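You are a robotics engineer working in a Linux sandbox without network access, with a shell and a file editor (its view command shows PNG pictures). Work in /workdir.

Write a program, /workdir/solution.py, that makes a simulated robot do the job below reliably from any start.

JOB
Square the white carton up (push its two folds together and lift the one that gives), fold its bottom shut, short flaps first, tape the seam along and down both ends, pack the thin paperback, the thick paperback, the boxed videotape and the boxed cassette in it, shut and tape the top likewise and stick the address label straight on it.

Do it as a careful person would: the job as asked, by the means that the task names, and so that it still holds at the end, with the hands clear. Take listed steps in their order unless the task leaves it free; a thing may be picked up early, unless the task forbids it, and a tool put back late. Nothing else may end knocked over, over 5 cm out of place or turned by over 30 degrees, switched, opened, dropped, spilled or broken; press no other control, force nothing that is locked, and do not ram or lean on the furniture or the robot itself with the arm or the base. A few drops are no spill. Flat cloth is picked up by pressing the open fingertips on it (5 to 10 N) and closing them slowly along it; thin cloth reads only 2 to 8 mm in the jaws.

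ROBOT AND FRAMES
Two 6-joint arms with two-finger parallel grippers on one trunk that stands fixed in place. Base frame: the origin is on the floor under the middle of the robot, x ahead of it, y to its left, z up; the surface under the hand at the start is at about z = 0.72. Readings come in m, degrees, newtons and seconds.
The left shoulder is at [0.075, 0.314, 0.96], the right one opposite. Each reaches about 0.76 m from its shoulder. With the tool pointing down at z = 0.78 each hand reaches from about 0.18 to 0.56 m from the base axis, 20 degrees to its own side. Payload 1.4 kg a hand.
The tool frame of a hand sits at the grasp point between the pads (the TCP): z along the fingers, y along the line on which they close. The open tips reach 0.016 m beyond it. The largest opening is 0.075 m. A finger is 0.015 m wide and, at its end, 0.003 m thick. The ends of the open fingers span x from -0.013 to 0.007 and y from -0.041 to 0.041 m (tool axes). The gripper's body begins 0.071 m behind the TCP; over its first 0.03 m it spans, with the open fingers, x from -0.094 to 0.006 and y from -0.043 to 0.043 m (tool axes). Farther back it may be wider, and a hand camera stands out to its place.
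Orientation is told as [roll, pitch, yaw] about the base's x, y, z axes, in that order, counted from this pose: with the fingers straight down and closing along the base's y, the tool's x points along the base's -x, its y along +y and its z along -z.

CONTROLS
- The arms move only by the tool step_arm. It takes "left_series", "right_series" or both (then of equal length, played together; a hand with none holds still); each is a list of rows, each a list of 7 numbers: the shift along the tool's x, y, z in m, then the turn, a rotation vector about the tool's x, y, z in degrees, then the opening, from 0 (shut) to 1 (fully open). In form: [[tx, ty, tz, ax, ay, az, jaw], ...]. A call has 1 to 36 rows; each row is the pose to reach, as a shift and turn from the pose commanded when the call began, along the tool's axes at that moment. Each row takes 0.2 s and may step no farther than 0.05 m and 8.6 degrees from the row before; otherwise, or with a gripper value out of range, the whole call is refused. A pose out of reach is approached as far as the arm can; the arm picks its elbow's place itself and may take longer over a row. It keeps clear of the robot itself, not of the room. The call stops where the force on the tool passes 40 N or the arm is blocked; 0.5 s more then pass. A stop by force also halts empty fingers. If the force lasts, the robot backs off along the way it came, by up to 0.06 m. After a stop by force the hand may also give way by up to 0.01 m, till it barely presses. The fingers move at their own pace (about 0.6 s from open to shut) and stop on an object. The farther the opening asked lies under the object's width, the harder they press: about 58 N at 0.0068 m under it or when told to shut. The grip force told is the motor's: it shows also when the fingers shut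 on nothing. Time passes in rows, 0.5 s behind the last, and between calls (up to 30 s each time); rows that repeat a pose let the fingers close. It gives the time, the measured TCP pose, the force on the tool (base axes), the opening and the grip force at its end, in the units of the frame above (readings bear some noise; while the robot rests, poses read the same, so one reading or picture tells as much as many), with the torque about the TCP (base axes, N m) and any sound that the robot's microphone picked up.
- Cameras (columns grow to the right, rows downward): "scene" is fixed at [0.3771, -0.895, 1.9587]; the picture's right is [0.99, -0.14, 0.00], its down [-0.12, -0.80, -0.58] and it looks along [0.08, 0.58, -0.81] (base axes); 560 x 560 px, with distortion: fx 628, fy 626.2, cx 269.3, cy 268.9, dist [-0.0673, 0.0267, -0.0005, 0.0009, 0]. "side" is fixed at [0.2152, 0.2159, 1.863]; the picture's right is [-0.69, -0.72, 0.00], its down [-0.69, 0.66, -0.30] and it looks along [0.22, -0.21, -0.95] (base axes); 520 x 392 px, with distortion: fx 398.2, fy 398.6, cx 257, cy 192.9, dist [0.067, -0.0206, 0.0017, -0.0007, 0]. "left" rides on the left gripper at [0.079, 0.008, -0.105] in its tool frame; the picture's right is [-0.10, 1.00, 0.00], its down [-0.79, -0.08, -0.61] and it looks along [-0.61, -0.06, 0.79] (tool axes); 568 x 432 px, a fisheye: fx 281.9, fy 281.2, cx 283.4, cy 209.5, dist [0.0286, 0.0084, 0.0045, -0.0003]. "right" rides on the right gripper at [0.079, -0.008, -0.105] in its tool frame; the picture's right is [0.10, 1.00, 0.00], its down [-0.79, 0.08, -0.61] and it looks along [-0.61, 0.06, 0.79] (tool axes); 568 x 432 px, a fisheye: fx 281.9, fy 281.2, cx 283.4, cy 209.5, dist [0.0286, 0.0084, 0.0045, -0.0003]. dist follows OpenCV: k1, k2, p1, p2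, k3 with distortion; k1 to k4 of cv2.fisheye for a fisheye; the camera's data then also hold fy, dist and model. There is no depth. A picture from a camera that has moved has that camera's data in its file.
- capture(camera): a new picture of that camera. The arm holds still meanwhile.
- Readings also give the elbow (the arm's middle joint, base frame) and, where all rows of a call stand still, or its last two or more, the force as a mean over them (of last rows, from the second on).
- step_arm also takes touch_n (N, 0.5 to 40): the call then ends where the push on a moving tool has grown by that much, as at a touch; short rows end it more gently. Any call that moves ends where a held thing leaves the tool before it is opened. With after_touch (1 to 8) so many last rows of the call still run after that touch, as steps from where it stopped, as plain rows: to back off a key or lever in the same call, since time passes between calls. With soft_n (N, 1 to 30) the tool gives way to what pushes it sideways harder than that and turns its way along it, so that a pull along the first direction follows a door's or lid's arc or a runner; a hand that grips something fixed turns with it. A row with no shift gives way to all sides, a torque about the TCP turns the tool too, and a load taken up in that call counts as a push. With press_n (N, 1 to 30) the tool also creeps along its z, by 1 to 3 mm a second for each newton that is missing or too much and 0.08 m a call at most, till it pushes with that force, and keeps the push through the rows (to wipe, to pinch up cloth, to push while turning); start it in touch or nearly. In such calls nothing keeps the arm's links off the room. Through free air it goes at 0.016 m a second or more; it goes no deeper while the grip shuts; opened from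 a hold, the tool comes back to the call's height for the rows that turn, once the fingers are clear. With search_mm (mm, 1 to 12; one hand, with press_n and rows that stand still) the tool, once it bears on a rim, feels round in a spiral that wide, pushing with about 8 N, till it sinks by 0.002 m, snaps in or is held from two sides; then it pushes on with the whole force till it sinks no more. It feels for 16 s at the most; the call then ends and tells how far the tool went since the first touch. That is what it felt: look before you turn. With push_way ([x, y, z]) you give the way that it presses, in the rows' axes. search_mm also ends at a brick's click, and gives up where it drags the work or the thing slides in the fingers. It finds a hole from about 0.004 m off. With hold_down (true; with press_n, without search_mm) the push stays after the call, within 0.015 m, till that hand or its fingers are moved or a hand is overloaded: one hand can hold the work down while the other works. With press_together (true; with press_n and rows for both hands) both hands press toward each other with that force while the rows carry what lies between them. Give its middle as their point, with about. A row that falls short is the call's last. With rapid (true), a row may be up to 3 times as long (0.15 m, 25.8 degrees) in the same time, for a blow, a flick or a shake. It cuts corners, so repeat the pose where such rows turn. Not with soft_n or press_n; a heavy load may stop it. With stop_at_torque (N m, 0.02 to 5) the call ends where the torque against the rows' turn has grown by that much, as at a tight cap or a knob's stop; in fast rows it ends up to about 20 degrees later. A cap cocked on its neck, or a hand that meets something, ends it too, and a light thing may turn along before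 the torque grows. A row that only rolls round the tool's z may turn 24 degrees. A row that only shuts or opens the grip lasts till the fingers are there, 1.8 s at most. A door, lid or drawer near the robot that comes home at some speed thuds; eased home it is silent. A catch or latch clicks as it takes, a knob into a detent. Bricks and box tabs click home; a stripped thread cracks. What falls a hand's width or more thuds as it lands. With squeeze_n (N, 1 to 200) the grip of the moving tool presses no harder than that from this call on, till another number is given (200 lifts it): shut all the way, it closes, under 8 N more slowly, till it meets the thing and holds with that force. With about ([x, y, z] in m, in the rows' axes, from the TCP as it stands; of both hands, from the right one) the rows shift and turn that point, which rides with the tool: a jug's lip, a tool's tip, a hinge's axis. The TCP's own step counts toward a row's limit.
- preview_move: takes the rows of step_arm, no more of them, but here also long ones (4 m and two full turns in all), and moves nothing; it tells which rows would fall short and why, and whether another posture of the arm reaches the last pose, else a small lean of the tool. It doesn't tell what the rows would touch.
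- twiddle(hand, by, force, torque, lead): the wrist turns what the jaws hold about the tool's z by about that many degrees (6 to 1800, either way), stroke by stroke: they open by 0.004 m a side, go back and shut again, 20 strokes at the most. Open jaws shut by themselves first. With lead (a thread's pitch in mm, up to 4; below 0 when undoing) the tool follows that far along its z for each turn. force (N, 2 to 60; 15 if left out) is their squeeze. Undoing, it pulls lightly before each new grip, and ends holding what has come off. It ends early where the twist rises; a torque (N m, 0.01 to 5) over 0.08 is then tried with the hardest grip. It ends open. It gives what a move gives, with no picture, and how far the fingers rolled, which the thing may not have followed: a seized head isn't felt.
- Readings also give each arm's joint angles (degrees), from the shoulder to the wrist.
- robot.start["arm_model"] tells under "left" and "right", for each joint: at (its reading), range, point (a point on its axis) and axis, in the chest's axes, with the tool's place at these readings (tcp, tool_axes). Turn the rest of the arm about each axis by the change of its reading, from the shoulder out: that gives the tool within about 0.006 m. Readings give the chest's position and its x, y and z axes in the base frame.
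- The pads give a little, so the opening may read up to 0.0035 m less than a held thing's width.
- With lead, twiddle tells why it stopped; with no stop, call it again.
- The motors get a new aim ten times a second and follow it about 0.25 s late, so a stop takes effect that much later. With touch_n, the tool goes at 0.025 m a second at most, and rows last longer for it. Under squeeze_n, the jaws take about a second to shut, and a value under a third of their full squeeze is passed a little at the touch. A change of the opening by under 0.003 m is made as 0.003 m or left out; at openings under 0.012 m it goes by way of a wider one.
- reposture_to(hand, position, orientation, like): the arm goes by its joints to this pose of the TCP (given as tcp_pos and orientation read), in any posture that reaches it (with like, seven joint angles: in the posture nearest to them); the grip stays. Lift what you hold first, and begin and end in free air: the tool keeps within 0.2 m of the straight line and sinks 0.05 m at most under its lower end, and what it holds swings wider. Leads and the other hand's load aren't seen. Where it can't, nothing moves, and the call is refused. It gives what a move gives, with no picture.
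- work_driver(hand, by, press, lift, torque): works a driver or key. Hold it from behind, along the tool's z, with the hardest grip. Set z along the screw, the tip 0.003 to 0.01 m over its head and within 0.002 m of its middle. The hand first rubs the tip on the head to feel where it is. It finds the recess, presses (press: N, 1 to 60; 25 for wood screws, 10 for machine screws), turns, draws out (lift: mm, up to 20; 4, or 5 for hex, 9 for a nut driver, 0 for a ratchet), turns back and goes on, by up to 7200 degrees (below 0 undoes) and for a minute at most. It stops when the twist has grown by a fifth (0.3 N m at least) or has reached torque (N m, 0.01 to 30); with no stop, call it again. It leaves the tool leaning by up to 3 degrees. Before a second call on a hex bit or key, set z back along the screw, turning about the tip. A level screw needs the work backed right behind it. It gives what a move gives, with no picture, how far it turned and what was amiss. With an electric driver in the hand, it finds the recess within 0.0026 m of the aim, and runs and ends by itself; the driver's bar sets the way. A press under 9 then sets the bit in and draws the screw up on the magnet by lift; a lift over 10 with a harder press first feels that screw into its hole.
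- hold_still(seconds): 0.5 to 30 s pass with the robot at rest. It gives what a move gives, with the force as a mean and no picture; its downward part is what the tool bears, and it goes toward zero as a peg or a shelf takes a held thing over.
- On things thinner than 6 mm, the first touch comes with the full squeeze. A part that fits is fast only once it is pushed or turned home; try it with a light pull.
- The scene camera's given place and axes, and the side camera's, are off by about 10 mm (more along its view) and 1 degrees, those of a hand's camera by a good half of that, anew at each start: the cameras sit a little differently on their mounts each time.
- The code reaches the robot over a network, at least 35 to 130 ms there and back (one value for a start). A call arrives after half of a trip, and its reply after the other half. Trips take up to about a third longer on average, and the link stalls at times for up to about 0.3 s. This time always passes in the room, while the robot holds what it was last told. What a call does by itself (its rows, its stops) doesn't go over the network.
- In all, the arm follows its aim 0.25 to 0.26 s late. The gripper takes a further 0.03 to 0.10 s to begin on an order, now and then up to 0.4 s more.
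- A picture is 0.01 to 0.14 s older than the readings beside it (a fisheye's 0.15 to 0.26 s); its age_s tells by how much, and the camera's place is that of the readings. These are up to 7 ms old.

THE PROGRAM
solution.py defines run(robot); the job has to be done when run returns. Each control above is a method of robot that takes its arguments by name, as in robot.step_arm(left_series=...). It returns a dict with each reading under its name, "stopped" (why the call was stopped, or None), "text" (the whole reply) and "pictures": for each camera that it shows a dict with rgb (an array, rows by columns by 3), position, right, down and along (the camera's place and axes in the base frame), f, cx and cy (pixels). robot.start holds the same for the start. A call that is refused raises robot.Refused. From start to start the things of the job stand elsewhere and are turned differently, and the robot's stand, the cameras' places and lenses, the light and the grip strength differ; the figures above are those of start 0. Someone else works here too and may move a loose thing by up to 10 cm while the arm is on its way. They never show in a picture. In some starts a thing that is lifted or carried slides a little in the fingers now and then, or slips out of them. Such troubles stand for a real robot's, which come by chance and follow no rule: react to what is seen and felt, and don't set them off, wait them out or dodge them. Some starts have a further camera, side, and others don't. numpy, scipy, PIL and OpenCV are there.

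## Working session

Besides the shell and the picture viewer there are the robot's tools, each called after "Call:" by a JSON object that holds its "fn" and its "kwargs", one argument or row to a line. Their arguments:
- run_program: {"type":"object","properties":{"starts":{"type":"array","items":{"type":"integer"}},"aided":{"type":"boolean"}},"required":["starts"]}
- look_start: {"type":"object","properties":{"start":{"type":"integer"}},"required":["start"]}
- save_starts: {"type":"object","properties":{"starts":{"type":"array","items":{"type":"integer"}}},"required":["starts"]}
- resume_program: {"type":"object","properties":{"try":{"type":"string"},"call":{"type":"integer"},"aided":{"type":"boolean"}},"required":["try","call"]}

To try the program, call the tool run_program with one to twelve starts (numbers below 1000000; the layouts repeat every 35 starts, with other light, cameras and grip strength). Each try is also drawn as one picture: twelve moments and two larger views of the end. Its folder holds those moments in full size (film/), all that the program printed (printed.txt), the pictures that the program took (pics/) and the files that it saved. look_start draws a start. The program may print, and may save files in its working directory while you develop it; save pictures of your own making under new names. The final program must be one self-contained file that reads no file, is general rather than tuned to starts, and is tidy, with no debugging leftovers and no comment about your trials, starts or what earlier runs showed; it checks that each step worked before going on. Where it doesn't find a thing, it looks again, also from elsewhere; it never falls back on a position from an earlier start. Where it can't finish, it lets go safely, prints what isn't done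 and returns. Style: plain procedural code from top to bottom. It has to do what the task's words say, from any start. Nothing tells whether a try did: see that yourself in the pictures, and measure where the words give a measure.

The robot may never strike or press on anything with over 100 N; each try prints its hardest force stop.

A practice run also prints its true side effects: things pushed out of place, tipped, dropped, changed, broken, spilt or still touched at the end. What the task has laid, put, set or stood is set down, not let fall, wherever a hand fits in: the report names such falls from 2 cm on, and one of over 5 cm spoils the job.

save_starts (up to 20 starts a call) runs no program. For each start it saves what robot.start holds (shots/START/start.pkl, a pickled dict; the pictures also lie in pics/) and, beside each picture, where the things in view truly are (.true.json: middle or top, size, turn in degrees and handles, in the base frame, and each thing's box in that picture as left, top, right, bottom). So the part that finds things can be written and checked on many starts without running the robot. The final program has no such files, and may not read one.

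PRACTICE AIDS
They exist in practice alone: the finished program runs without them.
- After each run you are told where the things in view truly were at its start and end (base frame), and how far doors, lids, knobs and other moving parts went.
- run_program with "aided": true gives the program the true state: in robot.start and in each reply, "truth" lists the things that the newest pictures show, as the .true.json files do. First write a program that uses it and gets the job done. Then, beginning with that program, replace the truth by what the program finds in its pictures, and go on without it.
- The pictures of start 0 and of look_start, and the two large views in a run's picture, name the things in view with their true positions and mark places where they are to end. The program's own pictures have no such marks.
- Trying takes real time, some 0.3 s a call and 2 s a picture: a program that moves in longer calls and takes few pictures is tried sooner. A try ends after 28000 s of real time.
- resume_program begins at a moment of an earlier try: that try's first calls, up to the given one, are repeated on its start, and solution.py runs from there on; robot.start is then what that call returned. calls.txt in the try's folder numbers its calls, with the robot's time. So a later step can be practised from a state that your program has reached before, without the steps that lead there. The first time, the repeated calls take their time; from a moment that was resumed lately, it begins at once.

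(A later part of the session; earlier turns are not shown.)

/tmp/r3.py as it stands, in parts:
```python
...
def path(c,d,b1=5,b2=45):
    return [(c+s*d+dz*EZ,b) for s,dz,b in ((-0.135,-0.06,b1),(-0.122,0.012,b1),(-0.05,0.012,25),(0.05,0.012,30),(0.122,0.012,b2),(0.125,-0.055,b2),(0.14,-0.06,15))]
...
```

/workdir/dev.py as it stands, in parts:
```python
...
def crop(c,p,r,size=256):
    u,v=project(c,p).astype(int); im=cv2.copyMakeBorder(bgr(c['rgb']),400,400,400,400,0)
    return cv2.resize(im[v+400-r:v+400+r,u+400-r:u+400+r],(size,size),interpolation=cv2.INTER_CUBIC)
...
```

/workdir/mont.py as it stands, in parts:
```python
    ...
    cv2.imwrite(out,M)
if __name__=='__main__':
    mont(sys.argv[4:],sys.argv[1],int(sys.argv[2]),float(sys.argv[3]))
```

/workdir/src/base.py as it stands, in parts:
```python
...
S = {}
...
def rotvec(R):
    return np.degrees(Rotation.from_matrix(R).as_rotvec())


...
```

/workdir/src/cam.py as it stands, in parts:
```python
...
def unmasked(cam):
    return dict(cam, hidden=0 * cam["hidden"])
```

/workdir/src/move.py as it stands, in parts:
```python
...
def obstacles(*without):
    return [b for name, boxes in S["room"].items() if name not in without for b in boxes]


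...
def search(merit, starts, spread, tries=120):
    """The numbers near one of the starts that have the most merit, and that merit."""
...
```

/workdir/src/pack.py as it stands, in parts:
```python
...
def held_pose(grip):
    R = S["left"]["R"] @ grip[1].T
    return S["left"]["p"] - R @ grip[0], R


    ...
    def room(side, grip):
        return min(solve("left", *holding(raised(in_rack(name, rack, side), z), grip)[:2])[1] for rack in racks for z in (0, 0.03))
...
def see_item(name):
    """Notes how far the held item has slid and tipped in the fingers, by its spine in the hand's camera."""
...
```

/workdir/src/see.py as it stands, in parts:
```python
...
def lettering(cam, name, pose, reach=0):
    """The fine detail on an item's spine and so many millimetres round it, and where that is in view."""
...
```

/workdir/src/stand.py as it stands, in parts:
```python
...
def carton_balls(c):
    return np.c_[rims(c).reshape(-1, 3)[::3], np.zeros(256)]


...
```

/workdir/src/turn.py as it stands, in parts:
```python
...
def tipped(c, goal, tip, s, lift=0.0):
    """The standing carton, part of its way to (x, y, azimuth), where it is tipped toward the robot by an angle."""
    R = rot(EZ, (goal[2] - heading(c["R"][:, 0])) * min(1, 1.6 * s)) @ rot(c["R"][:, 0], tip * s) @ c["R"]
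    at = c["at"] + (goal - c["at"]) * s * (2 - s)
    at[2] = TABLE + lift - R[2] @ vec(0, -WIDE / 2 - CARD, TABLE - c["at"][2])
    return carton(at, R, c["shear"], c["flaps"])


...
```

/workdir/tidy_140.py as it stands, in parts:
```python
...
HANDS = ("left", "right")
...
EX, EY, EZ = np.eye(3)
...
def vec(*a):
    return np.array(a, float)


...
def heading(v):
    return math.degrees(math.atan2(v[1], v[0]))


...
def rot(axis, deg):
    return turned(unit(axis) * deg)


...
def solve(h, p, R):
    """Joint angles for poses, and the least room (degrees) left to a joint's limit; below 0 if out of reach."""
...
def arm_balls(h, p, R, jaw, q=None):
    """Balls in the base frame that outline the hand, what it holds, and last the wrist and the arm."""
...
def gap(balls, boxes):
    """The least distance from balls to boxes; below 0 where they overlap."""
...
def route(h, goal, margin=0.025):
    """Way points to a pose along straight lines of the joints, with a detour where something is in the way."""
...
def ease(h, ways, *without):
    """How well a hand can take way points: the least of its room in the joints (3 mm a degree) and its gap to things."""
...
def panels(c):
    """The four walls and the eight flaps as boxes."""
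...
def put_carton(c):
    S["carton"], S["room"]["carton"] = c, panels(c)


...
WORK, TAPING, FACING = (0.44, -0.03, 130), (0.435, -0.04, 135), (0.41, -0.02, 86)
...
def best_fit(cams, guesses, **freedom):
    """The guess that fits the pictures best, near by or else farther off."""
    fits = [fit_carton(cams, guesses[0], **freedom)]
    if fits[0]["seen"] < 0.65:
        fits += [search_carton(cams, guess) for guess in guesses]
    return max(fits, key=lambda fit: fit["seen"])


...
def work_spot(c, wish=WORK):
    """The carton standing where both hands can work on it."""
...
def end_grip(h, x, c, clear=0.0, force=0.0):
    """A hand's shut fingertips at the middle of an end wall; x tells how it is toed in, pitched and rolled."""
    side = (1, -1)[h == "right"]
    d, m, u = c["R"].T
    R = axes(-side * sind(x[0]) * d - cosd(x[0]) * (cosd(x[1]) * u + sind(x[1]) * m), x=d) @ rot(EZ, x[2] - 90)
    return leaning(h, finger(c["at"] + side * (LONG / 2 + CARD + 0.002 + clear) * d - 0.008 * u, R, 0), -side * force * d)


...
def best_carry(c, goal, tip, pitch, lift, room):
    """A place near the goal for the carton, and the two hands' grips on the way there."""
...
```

```bash
cd /workdir && ls runs/141_start224/pics | grep left.png | sort -n | awk -F_ '$1>=505 && $1<=550' | tr '\n' ' '; python3 - <<'EOF'
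from PIL import Image, ImageDraw
import glob, os
d='runs/141_start224/pics/'
fs=[f for f in sorted(glob.glob(d+'5*_left.png')) if 513<=int(os.path.basename(f)[:3])<=548]
W=Image.new('RGB',(1500,900))
for i,f in enumerate(fs[-5:]):
    im=Image.open(f).convert('RGB').crop((184,0,384,330)).resize((300,495),Image.LANCZOS); ImageDraw.Draw(im).text((4,4),os.path.basename(f),fill='yellow'); W.paste(im,(i*300,0))
for i,n in enumerate(['522','533','544']):
    im=Image.open(d+n+'_scene.png').convert('RGB').crop((200,30,440,270)).resize((400,400),Image.LANCZOS); ImageDraw.Draw(im).text((4,4),n,fill='yellow'); W.paste(im,(i*400,500))
W.save('v/s1.png')
EOF
sed -n '/^def lettering/,/^def has_moved/p' tidy_140.py | head -60
```

```text
508_left.png 513_left.png 518_left.png 520_left.png 525_left.png 536_left.png 547_left.png def lettering(cam, name, pose, reach=0):
    """The fine detail on an item's spine and so many millimetres round it, and where that is in view."""
    size = ITEMS[name]["size"]
    xs, ys = (np.arange(-n, n + 1) / 1000 for n in (int(500 * s) - 1 + reach for s in size[:2]))
    points = pose[0] + (xs[:, None, None] * EX + ys[:, None] * EY + size[2] / 2 * EZ) @ pose[1].T
    values, seen = sample(cam, paint(cam, "light"), project(cam, points))
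    seen = cv2.erode(np.float32(seen), np.ones((3, 3)))
    fine, broad = (cv2.GaussianBlur(values * seen, (0, 0), 1, sigmaY=s) / np.maximum(cv2.GaussianBlur(seen, (0, 0), 1, sigmaY=s), 1e-3) for s in (0.8, 4))
    return np.clip(fine - broad, -0.2, 0.2) * seen, seen


def recognise(cam, name, known, poses, reach):
    """The pose, shifted by up to reach millimetres, at which an item's spine looks most like its known lettering; and how much."""
    best = (poses[0], 0.0)
    for at, R in poses:
        detail, seen = lettering(cam, name, (at, R), reach)
        product, here, there = (cv2.matchTemplate(a, b, cv2.TM_CCORR) for a, b in (
            (detail, known[0]), (detail ** 2, known[1]), (seen, known[0] ** 2)))
        likeness = product / np.sqrt(np.maximum(here, 0.5) * np.maximum(there, 0.3 * (known[0] ** 2).sum()))
        i, j = np.unravel_index(likeness.argmax(), likeness.shape)
        best = max(best, ((at + R @ vec(i - reach, j - reach, 0) / 1000, R), float(likeness[i, j])), key=lambda b: b[1])
    return best


# ---------------------------------------------------------------- the carton

LONG, WIDE, HIGH, FLAP, CARD = 0.22, 0.15, 0.126, 0.075, 0.0035


def carton(at, R, shear=90.0, flaps=None):
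    """A carton's state. R's columns run along the seam, across it and out of the end that is worked on.
    Walls and flaps 0 and 2 are the short ones; flaps[0] are at that end; a flap is shut at 90 degrees."""
    return dict(at=np.array(at, float), R=R, shear=shear, flaps=np.zeros((2, 4)) if flaps is None else np.array(flaps, float))


def lying(centre, yaw, shear):
    d = rot(EZ, yaw) @ EX
    return carton(vec(*centre[:2], TABLE + CARD + WIDE / 2 * sind(shear)), np.column_stack([d, EZ, np.cross(d, EZ)]), shear)


def wall(c, k):
    """The middle of a wall's inner face, and the directions along it and out of it."""
    d, m, u = c["R"].T
    slant = cosd(c["shear"]) * d + sind(c["shear"]) * m
    middle, along = ((LONG / 2 * d, slant), (WIDE / 2 * slant, -d), (-LONG / 2 * d, -slant), (-WIDE / 2 * slant, d))[k]
    return c["at"] + middle, along, np.cross(along, u)


def flap(c, k, angle, end=0):
    """The middle of a flap's hinge, and the directions along the hinge, up the flap and out of its outer face."""
    middle, along, out = wall(c, k)
    u = c["R"][:, 2] * (1, -1)[end]
    hinge = middle + u * (HIGH / 2 - (CARD, 0)[k % 2])
    return hinge, along, cosd(angle) * u - sind(angle) * out, cosd(angle) * out + sind(angle) * u


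def panels(c):
    """The four walls and the eight flaps as boxes."""
    boxes = []
    for k in range(4):
```

View /workdir/v/s1.png

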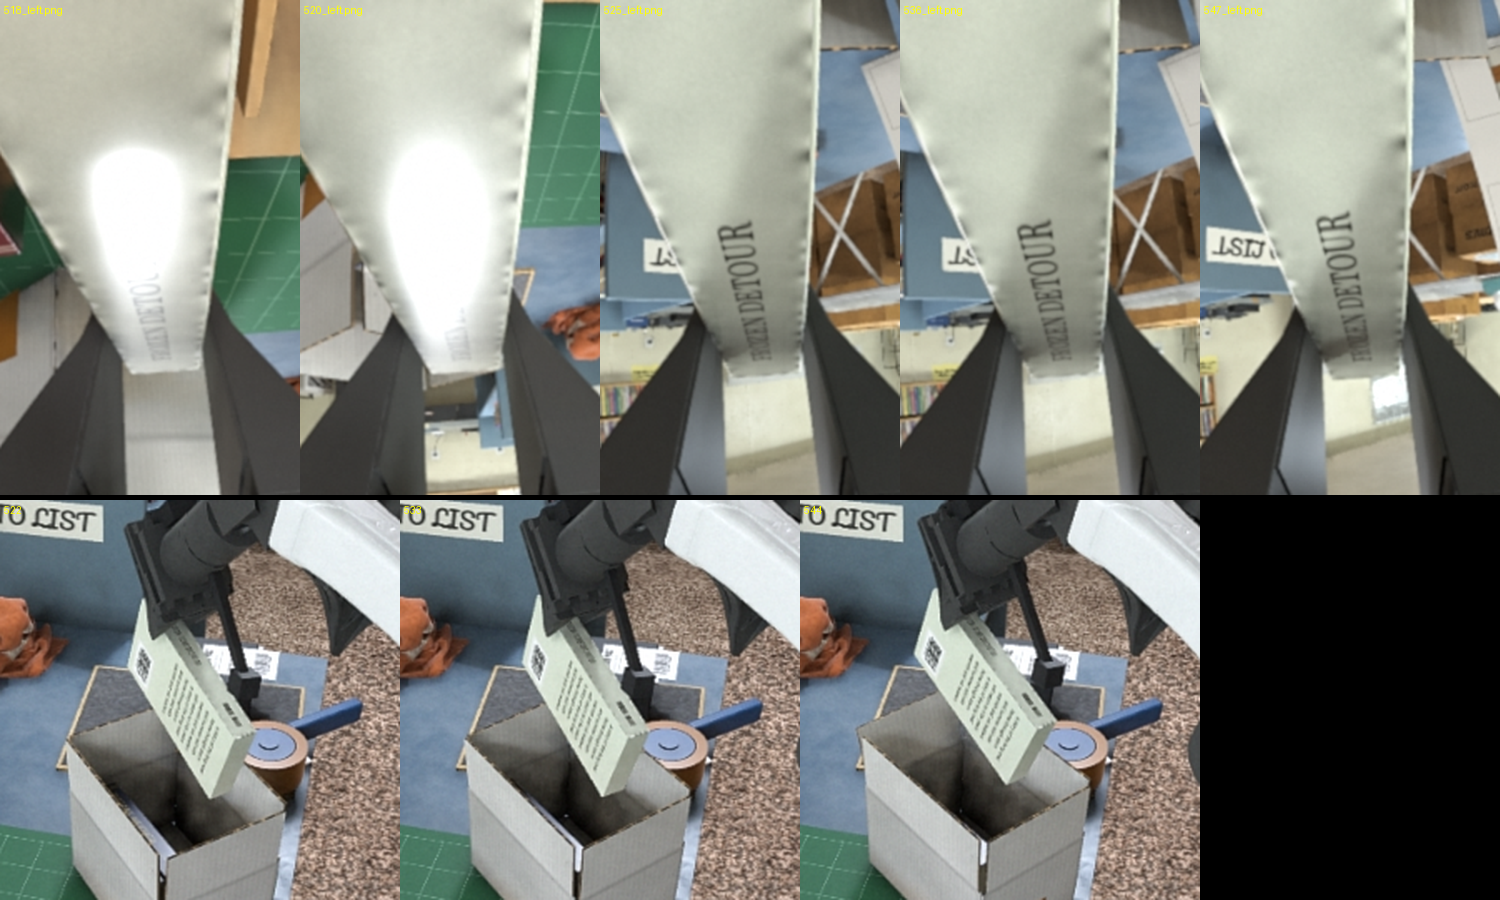

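```bash
cd /workdir && ls runs/142_start224/look_05*left.pkl | tr '\n' ' '; sed -n '/^def paint/,/^def [a-z_]*(/p' tidy_140.py | head -30; sed -n '/^def unmasked/,/^def /p' tidy_140.py; cat > /tmp/t1.py <<'EOF'
import pickle, numpy as np, cv2, glob
from PIL import Image
src = "".join(open(f"src/{n}.py").read() for n in open("src/ORDER").read().split())
exec(src)
log = print
def load(f):
    d = pickle.load(open(f, "rb")); d["cam"]["rgb"] = cv2.imdecode(d["cam"]["rgb"], 1); return d
for f in sorted(glob.glob("runs/142_start224/look_05[01]*left.pkl")):
    d = load(f); print(f, bool(d["state"]["left"]["load"]), d["state"]["left"]["width"])
EOF
python3 /tmp/t1.py
```

```text
runs/142_start224/look_0503_left.pkl runs/142_start224/look_0508_left.pkl runs/142_start224/look_0510_left.pkl runs/142_start224/look_0515_left.pkl runs/142_start224/look_0532_left.pkl runs/142_start224/look_0537_left.pkl runs/142_start224/look_0542_left.pkl runs/142_start224/look_0544_left.pkl runs/142_start224/look_0549_left.pkl runs/142_start224/look_0566_left.pkl runs/142_start224/look_0571_left.pkl runs/142_start224/look_0581_left.pkl runs/142_start224/look_0586_left.pkl runs/142_start224/look_0593_left.pkl def paint(cam, kind):
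    """How pale, light, blue, warm or red the pixels of a picture are."""
    if kind not in cam:
        r, g, b = np.log(cam["rgb"].astype(np.float32) + 8).transpose(2, 0, 1)
        cam.update(pale=np.minimum(r, np.minimum(g, b)), light=(r + g) / 2, blue=b - (r + g) / 2, warm=r - b, red=r - g)
    return cam[kind]


def from_above(cams, kind, points):
def unmasked(cam):
    return dict(cam, hidden=0 * cam["hidden"])


# ---------------------------------------------------------------- calibration

SURVEY = [(-21, 10, 85, 75, 70, -5), (-17, 13, 74, 75, 88, -79), (10, -2, 122, 27, 125, -71),
          (5, 15, 70, 80, 100, 80), (13, -30, 120, 73, 93, 69), (22, -15, 115, 52, 65, 5),
          (35, -8, 87, 78, 79, 77), (47, 7, 103, 64, 92, 35), (46, -1, 70, 76, 127, -87)]
BASE_PITCH = -0.6


def features(cam):
runs/142_start224/look_0503_left.pkl False 0.0547
runs/142_start224/look_0508_left.pkl False 0.0267
runs/142_start224/look_0510_left.pkl True 0.0267
runs/142_start224/look_0515_left.pkl True 0.0267
```

```bash
cd /workdir && cat >> /tmp/t1.py <<'EOF'
name = "boxed videotape"
a, b = load("runs/142_start224/look_0508_left.pkl"), load("runs/142_start224/look_0510_left.pkl")
S.update(b["state"])
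grip = S["left"]["grip"]
def with_rgb(d, n):
    cam = {k: v for k, v in d["cam"].items() if k not in ("pale", "light", "blue", "warm", "red")}
    cam["rgb"] = np.array(Image.open(f"runs/141_start224/pics/{n}_left.png").convert("RGB")); return cam
S["left"].update(p=a["state"]["left"]["p"], R=a["state"]["left"]["R"])
S["held spine"] = lettering(unmasked(with_rgb(a, 518)), name, held_pose(grip))
S["left"].update(p=b["state"]["left"]["p"], R=b["state"]["left"]["R"])
for n in (520, 525, 536, 547):
    look = lambda h: with_rgb(b, n)
    print(n); see_item(name); print("     grip", np.round(S["left"]["grip"][0] * 1000), np.round(rotvec(S["left"]["grip"][1] @ grip[1].T)))
EOF
python3 /tmp/t1.py | tail -16
```

```text
520
   in hand 0.0036200175527483225
   slid 0.05489540845155716 [10. -6. -8.] [-0. -6. -0.]
     grip [-59.  -0.  42.] [0. 0. 0.]
525
   in hand 0.0038331719115376472
   slid 0.07950334250926971 [-25. -15.  -9.] [ 0. 16. -0.]
     grip [-59.  -0.  42.] [0. 0. 0.]
536
   in hand 0.008475697599351406
   slid 0.09113622456789017 [-26. -15. -11.] [ 0. 18. -0.]
     grip [-59.  -0.  42.] [0. 0. 0.]
547
   in hand 0.0
   slid 0.09723903238773346 [-34. -15. -21.] [ 0. 28. -0.]
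     grip [-59.  -0.  42.] [0. 0. 0.]
```

```bash
cd /workdir && sed -n '/^def look/,/^def /p' tidy_140.py; cat >> /tmp/t1.py <<'EOF'
print(a["cam"].keys(), a["cam"]["rgb"].shape, with_rgb(a,518)["rgb"].shape)
S["left"].update(p=a["state"]["left"]["p"], R=a["state"]["left"]["R"])
print(S["held spine"][0].shape, S["held spine"][1].mean(), (S["held spine"][0]**2).sum(), (b["state"]["held spine"][0]**2).sum())
EOF
python3 /tmp/t1.py | tail -3
```

```text
def look(name):
    """A new picture, with the camera's true place and the mask of what the robot itself hides."""
    cam = camera(name, S["robot"].capture(camera=name)["pictures"][name])
    if name in HANDS:
        cam["q"] = S[name]["q"]
    if "mount" in S[name]:
        p, R = (S[name]["p"], S[name]["R"]) if name in HANDS else (np.zeros(3), np.eye(3))
        cam["at"], cam["R"] = p + R @ S[name]["mount"][0], R @ S[name]["mount"][1]
    cam["hidden"] = np.zeros(cam["rgb"].shape[:2], np.uint8)
    for h in HANDS:
        m = S[h]
        balls = arm_balls(h, m["p"], m["R"], m["width"] / 0.075, m["q"])
        if h == name:
            cam["hidden"] |= shadow(cam, balls[:len(hand_balls(1.0))], 0.008)
        else:
            cam["hidden"] |= shadow(cam, balls, 0.015)
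    return cam


def unmasked(cam):
     grip [-59.  -0.  42.] [0. 0. 0.]
dict_keys(['name', 'rgb', 'at', 'R', 'f', 'c', 'dist', 'q', 'hidden']) (432, 568, 3) (432, 568, 3)
(189, 25) 0.7382011 1.2745903 1.6621954
```

```bash
cd /workdir && sed -i 's/^S.update(b\["state"\])/import copy; S.update(copy.deepcopy(b["state"]))/' /tmp/t1.py && python3 /tmp/t1.py | tail -18 | head -16
```

```text
runs/142_start224/look_0515_left.pkl True 0.0267
520
   in hand 0.8344976902008057
     grip [-59.  -0.  42.] [0. 0. 0.]
525
   in hand 0.04755311831831932
   slid 0.5253055095672607 [-2. -0. -5.] [ 0.  4. -0.]
     grip [-60.   0.  43.] [-0. -4.  0.]
536
   in hand 0.4623212218284607
   slid 0.5211073756217957 [-0.  0. -0.] [0. 0. 0.]
     grip [-60.   0.  43.] [-0. -4.  0.]
547
   in hand 0.21155701577663422
   slid 0.45030972361564636 [-2.  0. -2.] [ 0.  2. -0.]
     grip [-60.   0.  43.] [-0. -4.  0.]
```

```bash
cd /workdir && ls runs/142_start224/look_052[7-9]*.pkl runs/142_start224/look_053[0-3]*.pkl; sed -n '/^def aside/,/^def /p' tidy_140.py; cat > /tmp/t2.py <<'EOF'
import pickle, numpy as np, cv2, glob, copy
from PIL import Image
exec("".join(open(f"src/{n}.py").read() for n in open("src/ORDER").read().split()))
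log = lambda *a: None
np.set_printoptions(precision=3, suppress=True, linewidth=200)
def load(f):
    d = pickle.load(open(f, "rb")); d["cam"]["rgb"] = cv2.imdecode(d["cam"]["rgb"], 1); return d
ds = {f.split("_")[-1][:-4]: load(f) for f in sorted(glob.glob("runs/142_start224/look_052[89]*.pkl") + glob.glob("runs/142_start224/look_053[0-2]*.pkl"))}
print(ds.keys())
S.update(copy.deepcopy(ds["left"]["state"]))
def cams_of(**ns):
    out = []
    for k, n in ns.items():
        cam = {a: v for a, v in ds[k]["cam"].items() if a not in ("pale", "light", "blue", "warm", "red", "card")}
        cam["rgb"] = np.array(Image.open(f"runs/141_start224/pics/{n}_{k}.png").convert("RGB")); out.append(cam)
    return out
def tell(t, c): print(t, c["at"], round(heading(c["R"][:, 0]), 1), np.round(c["flaps"][0]), round(c["seen"], 2))
c = S["carton"]
if __name__ == "__main__":
    c = best_fit(cams_of(scene=544, side=545, right=546), [c]); tell("544", c)
    c = best_fit(cams_of(scene=560, side=561, left=562, right=563), [c], shift=0.03, turn=10, shear=6); tell("560", c)
    c2 = best_fit(cams_of(scene=560, side=561, left=562, right=563), [c], shift=0.03, turn=10, shear=6); tell("560 again", c2)
    put_carton(c)
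    goal = work_spot(c, WORK)
    g, grips = best_carry(c, vec(*goal["at"][:2], heading(goal["R"][:, 0])), 0, 40, 0.003, lambda c: 1.0)
    for clear in (0.025, 0.04, 0.055, 0.07):
        for h in HANDS:
            way = end_grip(h, grips[h], c, clear)
            path = route(h, way)
            print(clear, h, "room", round(float(solve(h, *way[:2])[1]), 1), "gap to flaps", round(1000 * min(gap(arm_balls(h, *w), panels(c2)[4:8]) for w in path)), "other", round(1000 * ease(h, [way], "carton")))
    for n in ((573, 574, 575, 576), (605, 606, 607, 608)):
        cams = cams_of(scene=n[0], side=n[1], left=n[2], right=n[3])
        for a in (0, -35, -70, -105):
            f = c["flaps"].copy(); f[0, 2] = a
            tell(f"{n[0]} guess {a}", best_fit(cams, [dict(goal, flaps=f)], shift=0.03, turn=10, shear=6))
EOF
time python3 /tmp/t2.py
```

```text
runs/142_start224/look_0527_side.pkl
runs/142_start224/look_0530_scene.pkl
runs/142_start224/look_0531_side.pkl
runs/142_start224/look_0532_left.pkl
runs/142_start224/look_0533_right.pkl
def aside(*hands):
    """Takes hands to their own sides, from where their cameras see the middle of the table."""
    for h in hands:
        side = (1, -1)[h == "right"]
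        way = (vec(0.3, side * 0.2, 1.0), rot(EZ, -40 * side) @ rot(EY, -30) @ DOWN, S[h]["jaw"])
        travel(h, way)
        astray = np.abs(S[h]["lag"]).max() > 4.5 and not S[h]["load"]
        if S[h]["unsure"] or astray:
            renew(h)
        if astray:
            travel(h, way)


def pictures(*hands):
dict_keys(['scene', 'side', 'left'])Traceback (most recent call last):
  File "/tmp/t2.py", line 20, in <module>
    c = best_fit(cams_of(scene=544, side=545, right=546), [c]); tell("544", c)
                 ~~~~~~~^^^^^^^^^^^^^^^^^^^^^^^^^^^^^^^^
  File "/tmp/t2.py", line 14, in cams_of
    cam = {a: v for a, v in ds[k]["cam"].items() if a not in ("pale", "light", "blue", "warm", "red", "card")}
                            ~~^^^
KeyError: 'right'

real	0m0.668s
user	0m0.731s
sys	0m0.076s
```

```bash
cd /workdir && sed -i 's/look_053\[0-2\]/look_053[0-3]/' /tmp/t2.py && time python3 /tmp/t2.py
```

```text
dict_keys(['scene', 'side', 'left', 'right'])
544 [ 0.458 -0.055  0.784] 139.8 [ 2.  5. -8.  2.] 0.59
560 [ 0.463 -0.052  0.783] 141.3 [ 2.  2. -9. -0.] 0.74
560 again [ 0.463 -0.052  0.783] 141.3 [  2.   1. -10.  -0.] 0.75
0.025 left room 34.0 gap to flaps 28 other 25
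0.025 right room -71.5 gap to flaps -6 other -72
0.04 left room 33.4 gap to flaps 32 other 13
0.04 right room -81.8 gap to flaps 3 other -82
0.055 left room 32.7 gap to flaps 41 other 2
0.055 right room -92.3 gap to flaps 14 other -92
0.07 left room 29.6 gap to flaps 51 other -10
0.07 right room -103.2 gap to flaps 24 other -103
573 guess 0 [ 0.43  -0.028  0.788] 126.8 [ 5. -0. -4.  2.] 0.53
573 guess -35 [ 0.427 -0.025  0.787] 126.6 [  8.   1. -34.   1.] 0.51
573 guess -70 [ 0.427 -0.025  0.788] 126.2 [  8.   0. -96.   1.] 0.6
573 guess -105 [ 0.427 -0.024  0.788] 126.2 [  9.  -1. -98.   2.] 0.64
605 guess 0 [ 0.428 -0.03   0.787] 124.4 [ 3.  4. -1. -2.] 0.55
605 guess -35 [ 0.427 -0.028  0.786] 125.1 [  3.   5. -29.  -1.] 0.51
605 guess -70 [ 0.426 -0.025  0.786] 126.3 [  5.   7. -97.  -1.] 0.63
605 guess -105 [ 0.427 -0.027  0.786] 126.3 [   4.    8. -100.   -1.] 0.64
real	0m22.737s
user	0m21.745s
sys	0m1.722s
```

```bash
cd /workdir && sed -n '/^def solve/,/^# ---/p' tidy_140.py; grep -h "carry" runs/142_start224/log.txt; cat > /tmp/t3.py <<'EOF'
__name__ = "x"
exec(open("/tmp/t2.py").read())
log = print
c = dict(c, at=vec(0.463, -0.052, 0.783), R=rot(EZ, 141.3)); put_carton(c)
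goal = work_spot(c, WORK)
g, grips = best_carry(c, vec(*goal["at"][:2], heading(goal["R"][:, 0])), 0, 40, 0.003, lambda c: 1.0)
for toe in (22, 30, 36, 44):
    print(toe, [[round(float(solve("right", *end_grip("right", (toe, pitch, roll), c, 0.02)[:2])[1])) for roll in (-20, 0, 20)] for pitch in (10, 25, 40, 55, 70)])
EOF
python3 /tmp/t3.py
```

```text
def solve(h, p, R):
    """Joint angles for poses, and the least room (degrees) left to a joint's limit; below 0 if out of reach."""
    tcp, R0, pts, dirs = S[h]["rest"]
    t, T = S[h]["base"]
    p, R = (p - t) @ T, T.T @ R
    side = dirs[0, 2]
    wrist = vec(pts[4, 0], pts[4, 1], pts[5, 2])
    W = p + R @ (R0.T @ (wrist - tcp)) - pts[0]
    psi = np.arctan2(W[..., 1], W[..., 0])
    M = R @ R0.T
    c, s = np.cos(psi)[..., None], np.sin(psi)[..., None]
    r0, r1, r2 = c * M[..., 0, :] + s * M[..., 1, :], c * M[..., 1, :] - s * M[..., 0, :], M[..., 2, :]
    pitch, yaw = np.arctan2(-r2[..., 0], r0[..., 0]), np.arcsin(np.clip(r1[..., 0], -1, 1))
    roll = np.arctan2(-r1[..., 2], r1[..., 1])
    link = wrist[0] - pts[3, 0]
    x = np.hypot(W[..., 0], W[..., 1]) - link * np.cos(pitch) - (pts[1, 0] - pts[0, 0])
    z = W[..., 2] + link * np.sin(pitch) - (pts[1, 2] - pts[0, 2])
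    upper, fore = pts[2, 2] - pts[1, 2], (pts[3] - pts[2])[[0, 2]]
    lower = np.linalg.norm(fore)
    cos = (x * x + z * z - upper ** 2 - lower ** 2) / (2 * upper * lower)
    bend = np.arccos(np.clip(cos, -1, 1))
    q2 = np.arctan2(x, z) - np.arctan2(lower * np.sin(bend), upper + lower * np.cos(bend))
    q3 = bend + math.atan2(fore[1], fore[0])
    q = np.degrees(np.stack([side * psi, q2, q3, pitch - q2 - q3 + math.pi / 2, math.pi / 2 - side * yaw, side * roll], -1))
    low, high = S[h]["range"].T + S[h]["offset"]
    room = np.minimum(np.minimum(q - low, high - q).min(-1), np.degrees(bend) - 20)
    return q, np.where(cos > 1, -20 - 100 * (cos - 1), room)


def droop(h, q):
    """Degrees by which the links bend under their own weight."""
    p, R, points, dirs = forward(h, q)
    torque = np.zeros(6)
    for k, weight, at in ((2, 10, points[1:3].mean(0)), (3, 9, points[2:4].mean(0)), (4, 4, points[4]), (5, 4, points[5]),
                          (6, 7, p + R @ vec(-0.03, 0, -0.09))):
        torque[:k] -= weight * (dirs[:k, 0] * (at[1] - points[:k, 1]) - dirs[:k, 1] * (at[0] - points[:k, 0]))
    return FLEX * torque


def give(h, q, force, at):
    """Degrees by which the joints give way while the hand pushes with a force at a point."""
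    _, _, points, dirs = forward(h, q)
    return np.cross(dirs, at - points) @ force * (SOFT + FLEX)


# ---------------------------------------------------------------- room for a hand
   carry [  0.438  -0.05  133.179  35.907  31.282   0.744  36.203  40.415   0.337] 0.018 0.0214
   carry [ 0.463 -0.006 91.398 25.34  75.77  -5.792 35.518 73.262  0.199] 0.0082 1.0
   carry [ 0.436 -0.02  85.615 43.36  37.877  0.47  27.903 32.118  0.962] 0.0158 1.0
dict_keys(['scene', 'side', 'left', 'right'])
   carry [  0.438  -0.046 128.312  29.904  49.705   4.4    32.383  28.763  -2.027] -0.005839987551771684 1.0
22 [[-67, -77, -83], [-26, -36, -44], [25, 16, 6], [33, 33, 32], [22, 22, 21]]
30 [[-87, -97, -104], [-49, -60, -68], [-2, -26, -36], [28, 18, 7], [16, 16, 16]]
36 [[-104, -114, -121], [-67, -79, -88], [-36, -48, -58], [4, -23, -34], [13, 12, -5]]
44 [[-127, -137, -144], [-95, -106, -115], [-68, -80, -90], [-48, -61, -73], [-42, -54, -67]]
```

```bash
cd /workdir && nproc && cat > /tmp/t4.py <<'EOF'
__name__ = "x"
exec(open("/tmp/t2.py").read())
import multiprocessing as mp, time
c0 = c
def best_carry2(c, goal, tip, pitch, lift, room):
    wish, things = vec(*goal, 36, pitch, 0, 36, pitch, 0), obstacles("table", "carton")
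    def merit(x):
        path = [tipped(c, x[:3], tip, s, lift) for s in (0.3, 0.6, 1)]
        least = min(0.02, min(gap(carton_balls(now), things) for now in path), x[0] - 0.1 - S["edge"], (min(x[3], x[6]) - 22) / 250)
        least = min(least, *[room(dict(path[-1], R=rot(EZ, miss) @ path[-1]["R"])) for miss in (-3, 1)])
        for h, grip in zip(HANDS, (x[3:6], x[6:])):
            ways = [end_grip(h, grip, now) for now in path] + [end_grip(h, grip, now, 0.02) for now in (c, path[-1])]
            least = min(least, ease(h, ways, "carton"))
        return least - np.abs(x - wish) @ (0.06, 0.06, 2e-4, 1e-4, 5e-5, 3e-4, 1e-4, 5e-5, 3e-4)
    def rooms(x):
        path = [tipped(c, x[:3], tip, s, lift) for s in (0.3, 0.6, 1)]
        return [round(min(float(solve(h, *w[:2])[1]) for w in [end_grip(h, grip, now) for now in path] + [end_grip(h, grip, now, 0.02) for now in (c, path[-1])])) for h, grip in zip(HANDS, (x[3:6], x[6:]))]
    x, best = search(merit, [wish], (0.012, 0.015, 4, 4, 6, 4, 4, 6, 4), 120)
    out = f"{best:.4f} {rooms(x)}"
    if best < 0.003:
        starts = [vec(*goal, *a, *b) for a in GRIPS for b in GRIPS]
        x, best = search(merit, [x] + starts, (0.012, 0.015, 4, 4, 6, 4, 4, 6, 4), 120)
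        out += f"  -> {best:.4f} {rooms(x)} {np.round(x[3:])}"
    return out
GRIPS = [(toe, pitch, 0) for toe in (26, 42) for pitch in (20, 42, 62)]
def one(k):
    rng = np.random.default_rng(k)
    d = rng.uniform(-1, 1, 3) * (0.07, 0.07, 22)
    c = dict(c0, at=vec(0.45 + d[0], -0.03 + d[1], 0.785), R=rot(EZ, 130 + d[2])); put_carton(c)
    if gap(carton_balls(c), obstacles("table", "carton")) < 0: return None
    goal = work_spot(c, WORK); t = time.time()
    return f"{np.round(d * (1000, 1000, 1))} " + best_carry2(c, vec(*goal["at"][:2], heading(goal["R"][:, 0])), 0, 40, 0.003, lambda c: 1.0) + f" {time.time() - t:.1f}s"
with mp.Pool() as p:
    for r in p.map(one, range(48)):
        if r: print(r)
EOF
OMP_NUM_THREADS=1 python3 /tmp/t4.py
```

```text
2
dict_keys(['scene', 'side', 'left', 'right'])Traceback (most recent call last):
  File "/tmp/t4.py", line 34, in <module>
    for r in p.map(one, range(48)):
             ~~~~~^^^^^^^^^^^^^^^^
    return self._map_async(func, iterable, mapstar, chunksize).get()
           ~~~~~~~~~~~~~~~~~~~~~~~~~~~~~~~~~~~~~~~~~~~~~~~~~~~~~~~^^
    raise self._value
    put(task)
    ~~~^^^^^^
    self._send_bytes(_ForkingPickler.dumps(obj))
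                     ~~~~~~~~~~~~~~~~~~~~~^^^^^
    cls(buf, protocol).dump(obj)
    ~~~~~~~~~~~~~~~~~~~~~~~^^^^^
_pickle.PicklingError: Can't pickle <function one at 0x7f49a8b0b560>: import of module 'x' failed
```

```bash
cd /workdir && sed -i 's/^c0 = c/c0 = c; __name__ = "__main__"/' /tmp/t4.py && time OMP_NUM_THREADS=1 python3 /tmp/t4.py
```

```text
dict_keys(['scene', 'side', 'left', 'right'])
[ 19. -32. -20.] 0.0160 [29, 20] 2.5s
[  2.  63. -16.] 0.0176 [25, 17] 2.7s
[-33. -28.  14.] 0.0013 [7, 8]  -> 0.0108 [17, 19] [27.  7. -4. 26. 35.  0.] 6.2s
[-58. -37.  13.] -0.0088 [-2, -37]  -> -0.0055 [0, 23] [30. 60.  1. 22. 23. -0.] 5.9s
[62.  2. 21.] -0.0041 [24, -117]  -> -0.0038 [21, -119] [35. 54. -0. 36. 50.  0.] 5.5s
[43. 43.  1.] 0.0115 [28, 6] 2.7s
[  5. -22.  -6.] 0.0179 [26, 11] 2.6s
[18. 56. 12.] -0.0086 [27, -71]  -> -0.0001 [13, 4] [49. 38.  3. 24. 43.  6.] 5.5s
[-24.  68.  -8.] 0.0159 [21, 8] 2.3s
[ 52. -30.   5.] -0.0055 [26, -69]  -> 0.0029 [21, 3] [40. 41. -0. 25. 40. -4.] 6.4s
[ 64. -41.  14.] -0.0057 [28, -98]  -> -0.0054 [26, -101] [36. 37.  1. 38. 47. -7.] 6.2s
[-52.  -0.   4.] -0.0179 [20, -50]  -> 0.0130 [27, 8] [29.  2. -7. 37. 26.  0.] 6.0s
[-35.  63. -14.] 0.0158 [21, 8] 2.8s
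[51. 50. 14.] -0.0019 [19, -91]  -> -0.0019 [19, -91] [41. 41. -0. 36. 40.  0.] 6.1s
[ 46. -19.   9.] -0.0042 [17, -85]  -> -0.0041 [16, -84] [42. 43.  0. 35. 30. -1.] 6.1s
[27. 44. -7.] 0.0169 [29, 15] 2.8s
[  9. -10. -18.] 0.0173 [23, 13] 2.8s
[ 48. -47.   3.] -0.0033 [28, -66]  -> 0.0084 [39, 4] [25. 43.  0. 25. 38. -2.] 6.2s
[-14.  30. -10.] 0.0170 [16, 15] 2.5s
[-11.  60. -10.] 0.0176 [22, 16] 2.6s
[-31.  -5. -17.] 0.0171 [19, 16] 2.4s
[39. 15.  9.] -0.0040 [24, -81]  -> -0.0040 [24, -81] [33. 40.  1. 35. 30.  2.] 5.1s
[-19. -42. -18.] 0.0067 [26, 16] 2.1s
[ 27.  20. -16.] 0.0173 [23, 13] 2.3s
[-24. -13.   3.] 0.0166 [32, 19] 2.0s
[-47. -70. -12.] -0.0043 [28, -25]  -> -0.0043 [28, -25] [35. 21.  4. 43. 29.  1.] 4.9s
[ -1. -37. -19.] 0.0163 [26, 12] 2.8s
[ 28. -26. -17.] 0.0173 [23, 13] 2.7s
[49. 54. 12.] -0.0027 [18, -75]  -> -0.0027 [18, -75] [42. 41. -2. 31. 36.  0.] 5.7s
[-63.   1.   1.] -0.0206 [21, -39]  -> 0.0148 [30, 15] [27. -3.  0. 37. 29. -1.] 5.6s
[-37. -10. -18.] 0.0140 [24, 6] 2.8s
[ 56. -61.   8.] -0.0012 [23, -74]  -> -0.0012 [23, -74] [36. 40.  0. 36. 40.  0.] 6.4s
[-48.  10.  -5.] 0.0138 [31, 15] 3.0s
[-8. 10. 18.] -0.0080 [26, -67]  -> 0.0025 [12, 3] [25. 42. -1. 24. 40. -4.] 5.9s
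[-69.  52. -11.] 0.0100 [25, 7] 2.2s
[-23.  -6.  19.] -0.0065 [5, -56]  -> 0.0030 [12, 9] [24. 22. -1. 24. 39. -3.] 5.2s
[-45. -14.  17.] -0.0054 [0, 26]  -> 0.0071 [16, 24] [27.  1. -0. 26. 38. -2.] 6.3s
[ 29.  23. -19.] 0.0173 [23, 13] 2.0s
[ -2. -35.  10.] 0.0104 [28, 12] 2.0s
[  0.   6. -16.] 0.0173 [23, 13] 2.1s
[32. 27. 19.] -0.0028 [21, -85]  -> -0.0026 [21, -85] [38. 45.  1. 35. 44. -1.] 5.2s
[ 64.  38. -16.] 0.0167 [26, 7] 2.3s
[38. -9. 16.] -0.0019 [19, -89]  -> -0.0019 [19, -89] [40. 40.  0. 36. 40.  1.] 5.7s
[-53. -34.  -4.] 0.0053 [27, 11] 2.1s
[10.  4. 12.] -0.0033 [25, -62]  -> 0.0068 [32, 4] [25. 43.  2. 25. 39. -0.] 5.1s
[ 57. -59. -10.] 0.0175 [26, 8] 2.5s
[34. 36. -2.] 0.0164 [27, 15] 2.5s
real	1m38.026s
user	3m6.935s
sys	0m0.087s
```

```bash
cd /workdir && cat > /tmp/new_carry.txt <<'EOF'
def best_carry(c, goal, tip, pitch, lift, room):
    """A place near the goal for the carton, and the two hands' grips on the way there."""
    wish, things = vec(*goal, 36, pitch, 0, 36, pitch, 0), obstacles("table", "carton")

    def path_to(spot):
        return [tipped(c, spot, tip, s, lift) for s in (0.3, 0.6, 1)]

    def comfort(h, grip, path):
        ways = [end_grip(h, grip, now) for now in path] + [end_grip(h, grip, now, 0.02) for now in (c, path[-1])]
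        return min(ease(h, [way], "carton") for way in ways)

    def merit(x):
        path = path_to(x[:3])
        least = min(0.02, min(gap(carton_balls(now), things) for now in path), x[0] - 0.1 - S["edge"], (min(x[3], x[6]) - 22) / 250)
        least = min(least, *[room(dict(path[-1], R=rot(EZ, miss) @ path[-1]["R"])) for miss in (-3, 1)])
        least = min(least, comfort("left", x[3:6], path), comfort("right", x[6:], path))
        return least - np.abs(x - wish) @ (0.06, 0.06, 2e-4, 1e-4, 5e-5, 3e-4, 1e-4, 5e-5, 3e-4)
    spread = (0.012, 0.015, 4, 4, 6, 4, 4, 6, 4)
    x, best = search(merit, [wish], spread, 120)
    if best < 0.003:
        grips = [(toe, slope, 0) for toe in (23, 29, 36, 45) for slope in range(0, 81, 10)]
        left, right = (max(grips, key=lambda grip: comfort(h, grip, path_to(wish[:3]))) for h in HANDS)
        x, best = search(merit, [x, (*goal, *left, *right)], spread, 120)
    log("   carry", np.round(x, 3), best, room(tipped(c, x[:3], tip, 1)))
    return x[:3], dict(left=x[3:6], right=x[6:])
EOF
cat > /tmp/t5.py <<'EOF'
__name__ = "x"
exec(open("/tmp/t2.py").read())
import multiprocessing as mp, time
c0 = c; __name__ = "__main__"
exec(open("/tmp/new_carry.txt").read())
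def one(k):
    rng = np.random.default_rng(k)
    d = rng.uniform(-1, 1, 3) * (0.07, 0.07, 22) if k >= 0 else vec(0.013, -0.022, 11.3)
    f = np.zeros((2, 4)); f[1] = 90; f[0, 2] = -9
    c = dict(c0, at=vec(0.45 + d[0], -0.03 + d[1], 0.785), R=rot(EZ, 130 + d[2]), flaps=f); put_carton(c)
    if gap(carton_balls(c), obstacles("table", "carton")) < 0: return None
    goal = work_spot(c, WORK); t = time.time()
    g, grips = best_carry(c, vec(*goal["at"][:2], heading(goal["R"][:, 0])), 0, 40, 0.003, lambda c: 1.0); t = time.time() - t
    path = [tipped(c, g, 0, s, 0.003) for s in (0.3, 0.6, 1)]
    ways = {h: [end_grip(h, grips[h], now) for now in path] + [end_grip(h, grips[h], now, 0.02) for now in (c, path[-1])] for h in HANDS}
    rooms = [round(min(float(solve(h, *w[:2])[1]) for w in ways[h])) for h in HANDS]
    gaps = [round(1000 * min(gap(arm_balls(h, *w), obstacles("carton")) for w in ways[h])) for h in HANDS]
    f = f.copy(); f[0, 2] = -20
    fl = [round(1000 * min(gap(arm_balls(h, *w), panels(dict(c, flaps=f))[4:8]) for w in route(h, end_grip(h, grips[h], c, 0.025)))) for h in HANDS]
    return f"{np.round(d * (1000, 1000, 1))} rooms {rooms} gaps {gaps} to flaps {fl} {np.round(grips['left'])} {np.round(grips['right'])} {t:.1f}s"
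with mp.Pool() as p:
    for r in p.map(one, [-1, 0, 2, 3, 4, 5, 7, 9, 10, 11, 13, 14, 17, 21, 24, 25, 28, 29, 31, 33, 35, 36, 40, 42, 43, 45], 1):
        if r: print(r)
EOF
time OMP_NUM_THREADS=1 python3 /tmp/t5.py
```

```text
dict_keys(['scene', 'side', 'left', 'right'])
multiprocessing.pool.RemoteTraceback: 
"""
Traceback (most recent call last):
  File "/tmp/t5.py", line 7, in one
    rng = np.random.default_rng(k)
  File "numpy/random/_generator.pyx", line 5082, in numpy.random._generator.default_rng
  File "numpy/random/_pcg64.pyx", line 123, in numpy.random._pcg64.PCG64.__init__
  File "numpy/random/bit_generator.pyx", line 535, in numpy.random.bit_generator.BitGenerator.__init__
  File "numpy/random/bit_generator.pyx", line 315, in numpy.random.bit_generator.SeedSequence.__init__
  File "numpy/random/bit_generator.pyx", line 389, in numpy.random.bit_generator.SeedSequence.get_assembled_entropy
  File "numpy/random/bit_generator.pyx", line 140, in numpy.random.bit_generator._coerce_to_uint32_array
  File "numpy/random/bit_generator.pyx", line 70, in numpy.random.bit_generator._int_to_uint32_array
ValueError: expected non-negative integer
"""

The above exception was the direct cause of the following exception:

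Traceback (most recent call last):
  File "/tmp/t5.py", line 22, in <module>
    for r in p.map(one, [-1, 0, 2, 3, 4, 5, 7, 9, 10, 11, 13, 14, 17, 21, 24, 25, 28, 29, 31, 33, 35, 36, 40, 42, 43, 45], 1):
             ~~~~~^^^^^^^^^^^^^^^^^^^^^^^^^^^^^^^^^^^^^^^^^^^^^^^^^^^^^^^^^^^^^^^^^^^^^^^^^^^^^^^^^^^^^^^^^^^^^^^^^^^^^^^^^^^
ValueError: expected non-negative integer

real	1m15.815s
user	2m24.112s
sys	0m0.136s
```

```bash
cd /workdir && sed -i 's/default_rng(k)/default_rng(abs(k))/' /tmp/t5.py && time OMP_NUM_THREADS=1 python3 /tmp/t5.py
```

```text
dict_keys(['scene', 'side', 'left', 'right'])
[ 13. -22.  11.] rooms [24, 4] gaps [16, 12] to flaps [27, 1] [35. 55. -0.] [25. 40.  3.] 2.9s
[ 19. -32. -20.] rooms [29, 20] gaps [35, 27] to flaps [43, 5] [37. 19.  1.] [36. 24.  0.] 2.5s
[-33. -28.  14.] rooms [17, 13] gaps [20, 24] to flaps [29, 3] [34. -2. -4.] [27. 35.  6.] 5.9s
[-58. -37.  13.] rooms [18, 20] gaps [20, 25] to flaps [20, 6] [28. -8. -0.] [30. 32. -0.] 5.8s
[62.  2. 21.] rooms [26, -23] gaps [7, -23] to flaps [26, -16] [36. 47.  3.] [16. 55.  0.] 5.7s
[43. 43.  1.] rooms [28, 6] gaps [22, 17] to flaps [28, -1] [31. 49.  0.] [27. 36. -2.] 2.6s
[18. 56. 12.] rooms [27, 4] gaps [9, 6] to flaps [22, -6] [32. 47.  1.] [24. 42. -1.] 2.6s
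[ 52. -30.   5.] rooms [26, 2] gaps [9, 11] to flaps [28, -8] [35. 50.  3.] [24. 40. -2.] 2.6s
[ 64. -41.  14.] rooms [32, 3] gaps [48, 8] to flaps [24, -15] [ 33. -14.   6.] [ 24.  62. -10.] 5.4s
[-52.  -0.   4.] rooms [24, 15] gaps [20, 22] to flaps [27, 10] [33. -6. -2.] [36. 29. -0.] 2.6s
[51. 50. 14.] rooms [26, -5] gaps [31, -8] to flaps [25, -11] [40. 37.  0.] [20. 48.  1.] 5.6s
[ 46. -19.   9.] rooms [32, 1] gaps [23, 3] to flaps [28, -10] [30. 30.  0.] [23. 43. -3.] 6.4s
[ 48. -47.   3.] rooms [37, 4] gaps [36, 14] to flaps [34, -3] [33. 42. -1.] [26. 39. -2.] 2.5s
[39. 15.  9.] rooms [27, 2] gaps [13, 5] to flaps [25, -2] [32. 38.  0.] [23. 43.  2.] 6.0s
[-24. -13.   3.] rooms [32, 19] gaps [21, 28] to flaps [31, 6] [32.  8.  0.] [31. 29. -0.] 2.5s
[-47. -70. -12.] rooms [26, 4] gaps [-7, -7] to flaps [32, 6] [34. 38.  0.] [34. 26.  0.] 5.8s
[49. 54. 12.] rooms [24, -3] gaps [18, -3] to flaps [26, -9] [36. 55.  2.] [21. 46.  1.] 6.2s
[-63.   1.   1.] rooms [26, 18] gaps [22, 23] to flaps [27, 12] [32. -7. -2.] [39. 28.  1.] 2.6s
[ 56. -61.   8.] rooms [27, 1] gaps [20, 1] to flaps [35, -10] [33. 29.  1.] [22. 44. -2.] 6.2s
[-8. 10. 18.] rooms [15, 3] gaps [11, 9] to flaps [4, -11] [24. 39.  2.] [24. 40. -4.] 5.4s
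[-23.  -6.  19.] rooms [17, 3] gaps [30, 12] to flaps [24, -2] [28. -1. -0.] [25. 40.  1.] 6.1s
[-45. -14.  17.] rooms [21, 9] gaps [14, 29] to flaps [19, 0] [26. -2.  5.] [26. 31. -1.] 6.1s
[32. 27. 19.] rooms [27, -10] gaps [48, -7] to flaps [31, -18] [32.  1. -0.] [20. 48. -3.] 6.6s
[38. -9. 16.] rooms [24, -5] gaps [13, -5] to flaps [27, -9] [27. 54. -0.] [21. 48.  2.] 6.0s
[10.  4. 12.] rooms [24, 4] gaps [12, 12] to flaps [23, 1] [35. 56. -0.] [25. 40.  2.] 3.1s
real	1m11.702s
user	2m17.687s
sys	0m0.111s
```

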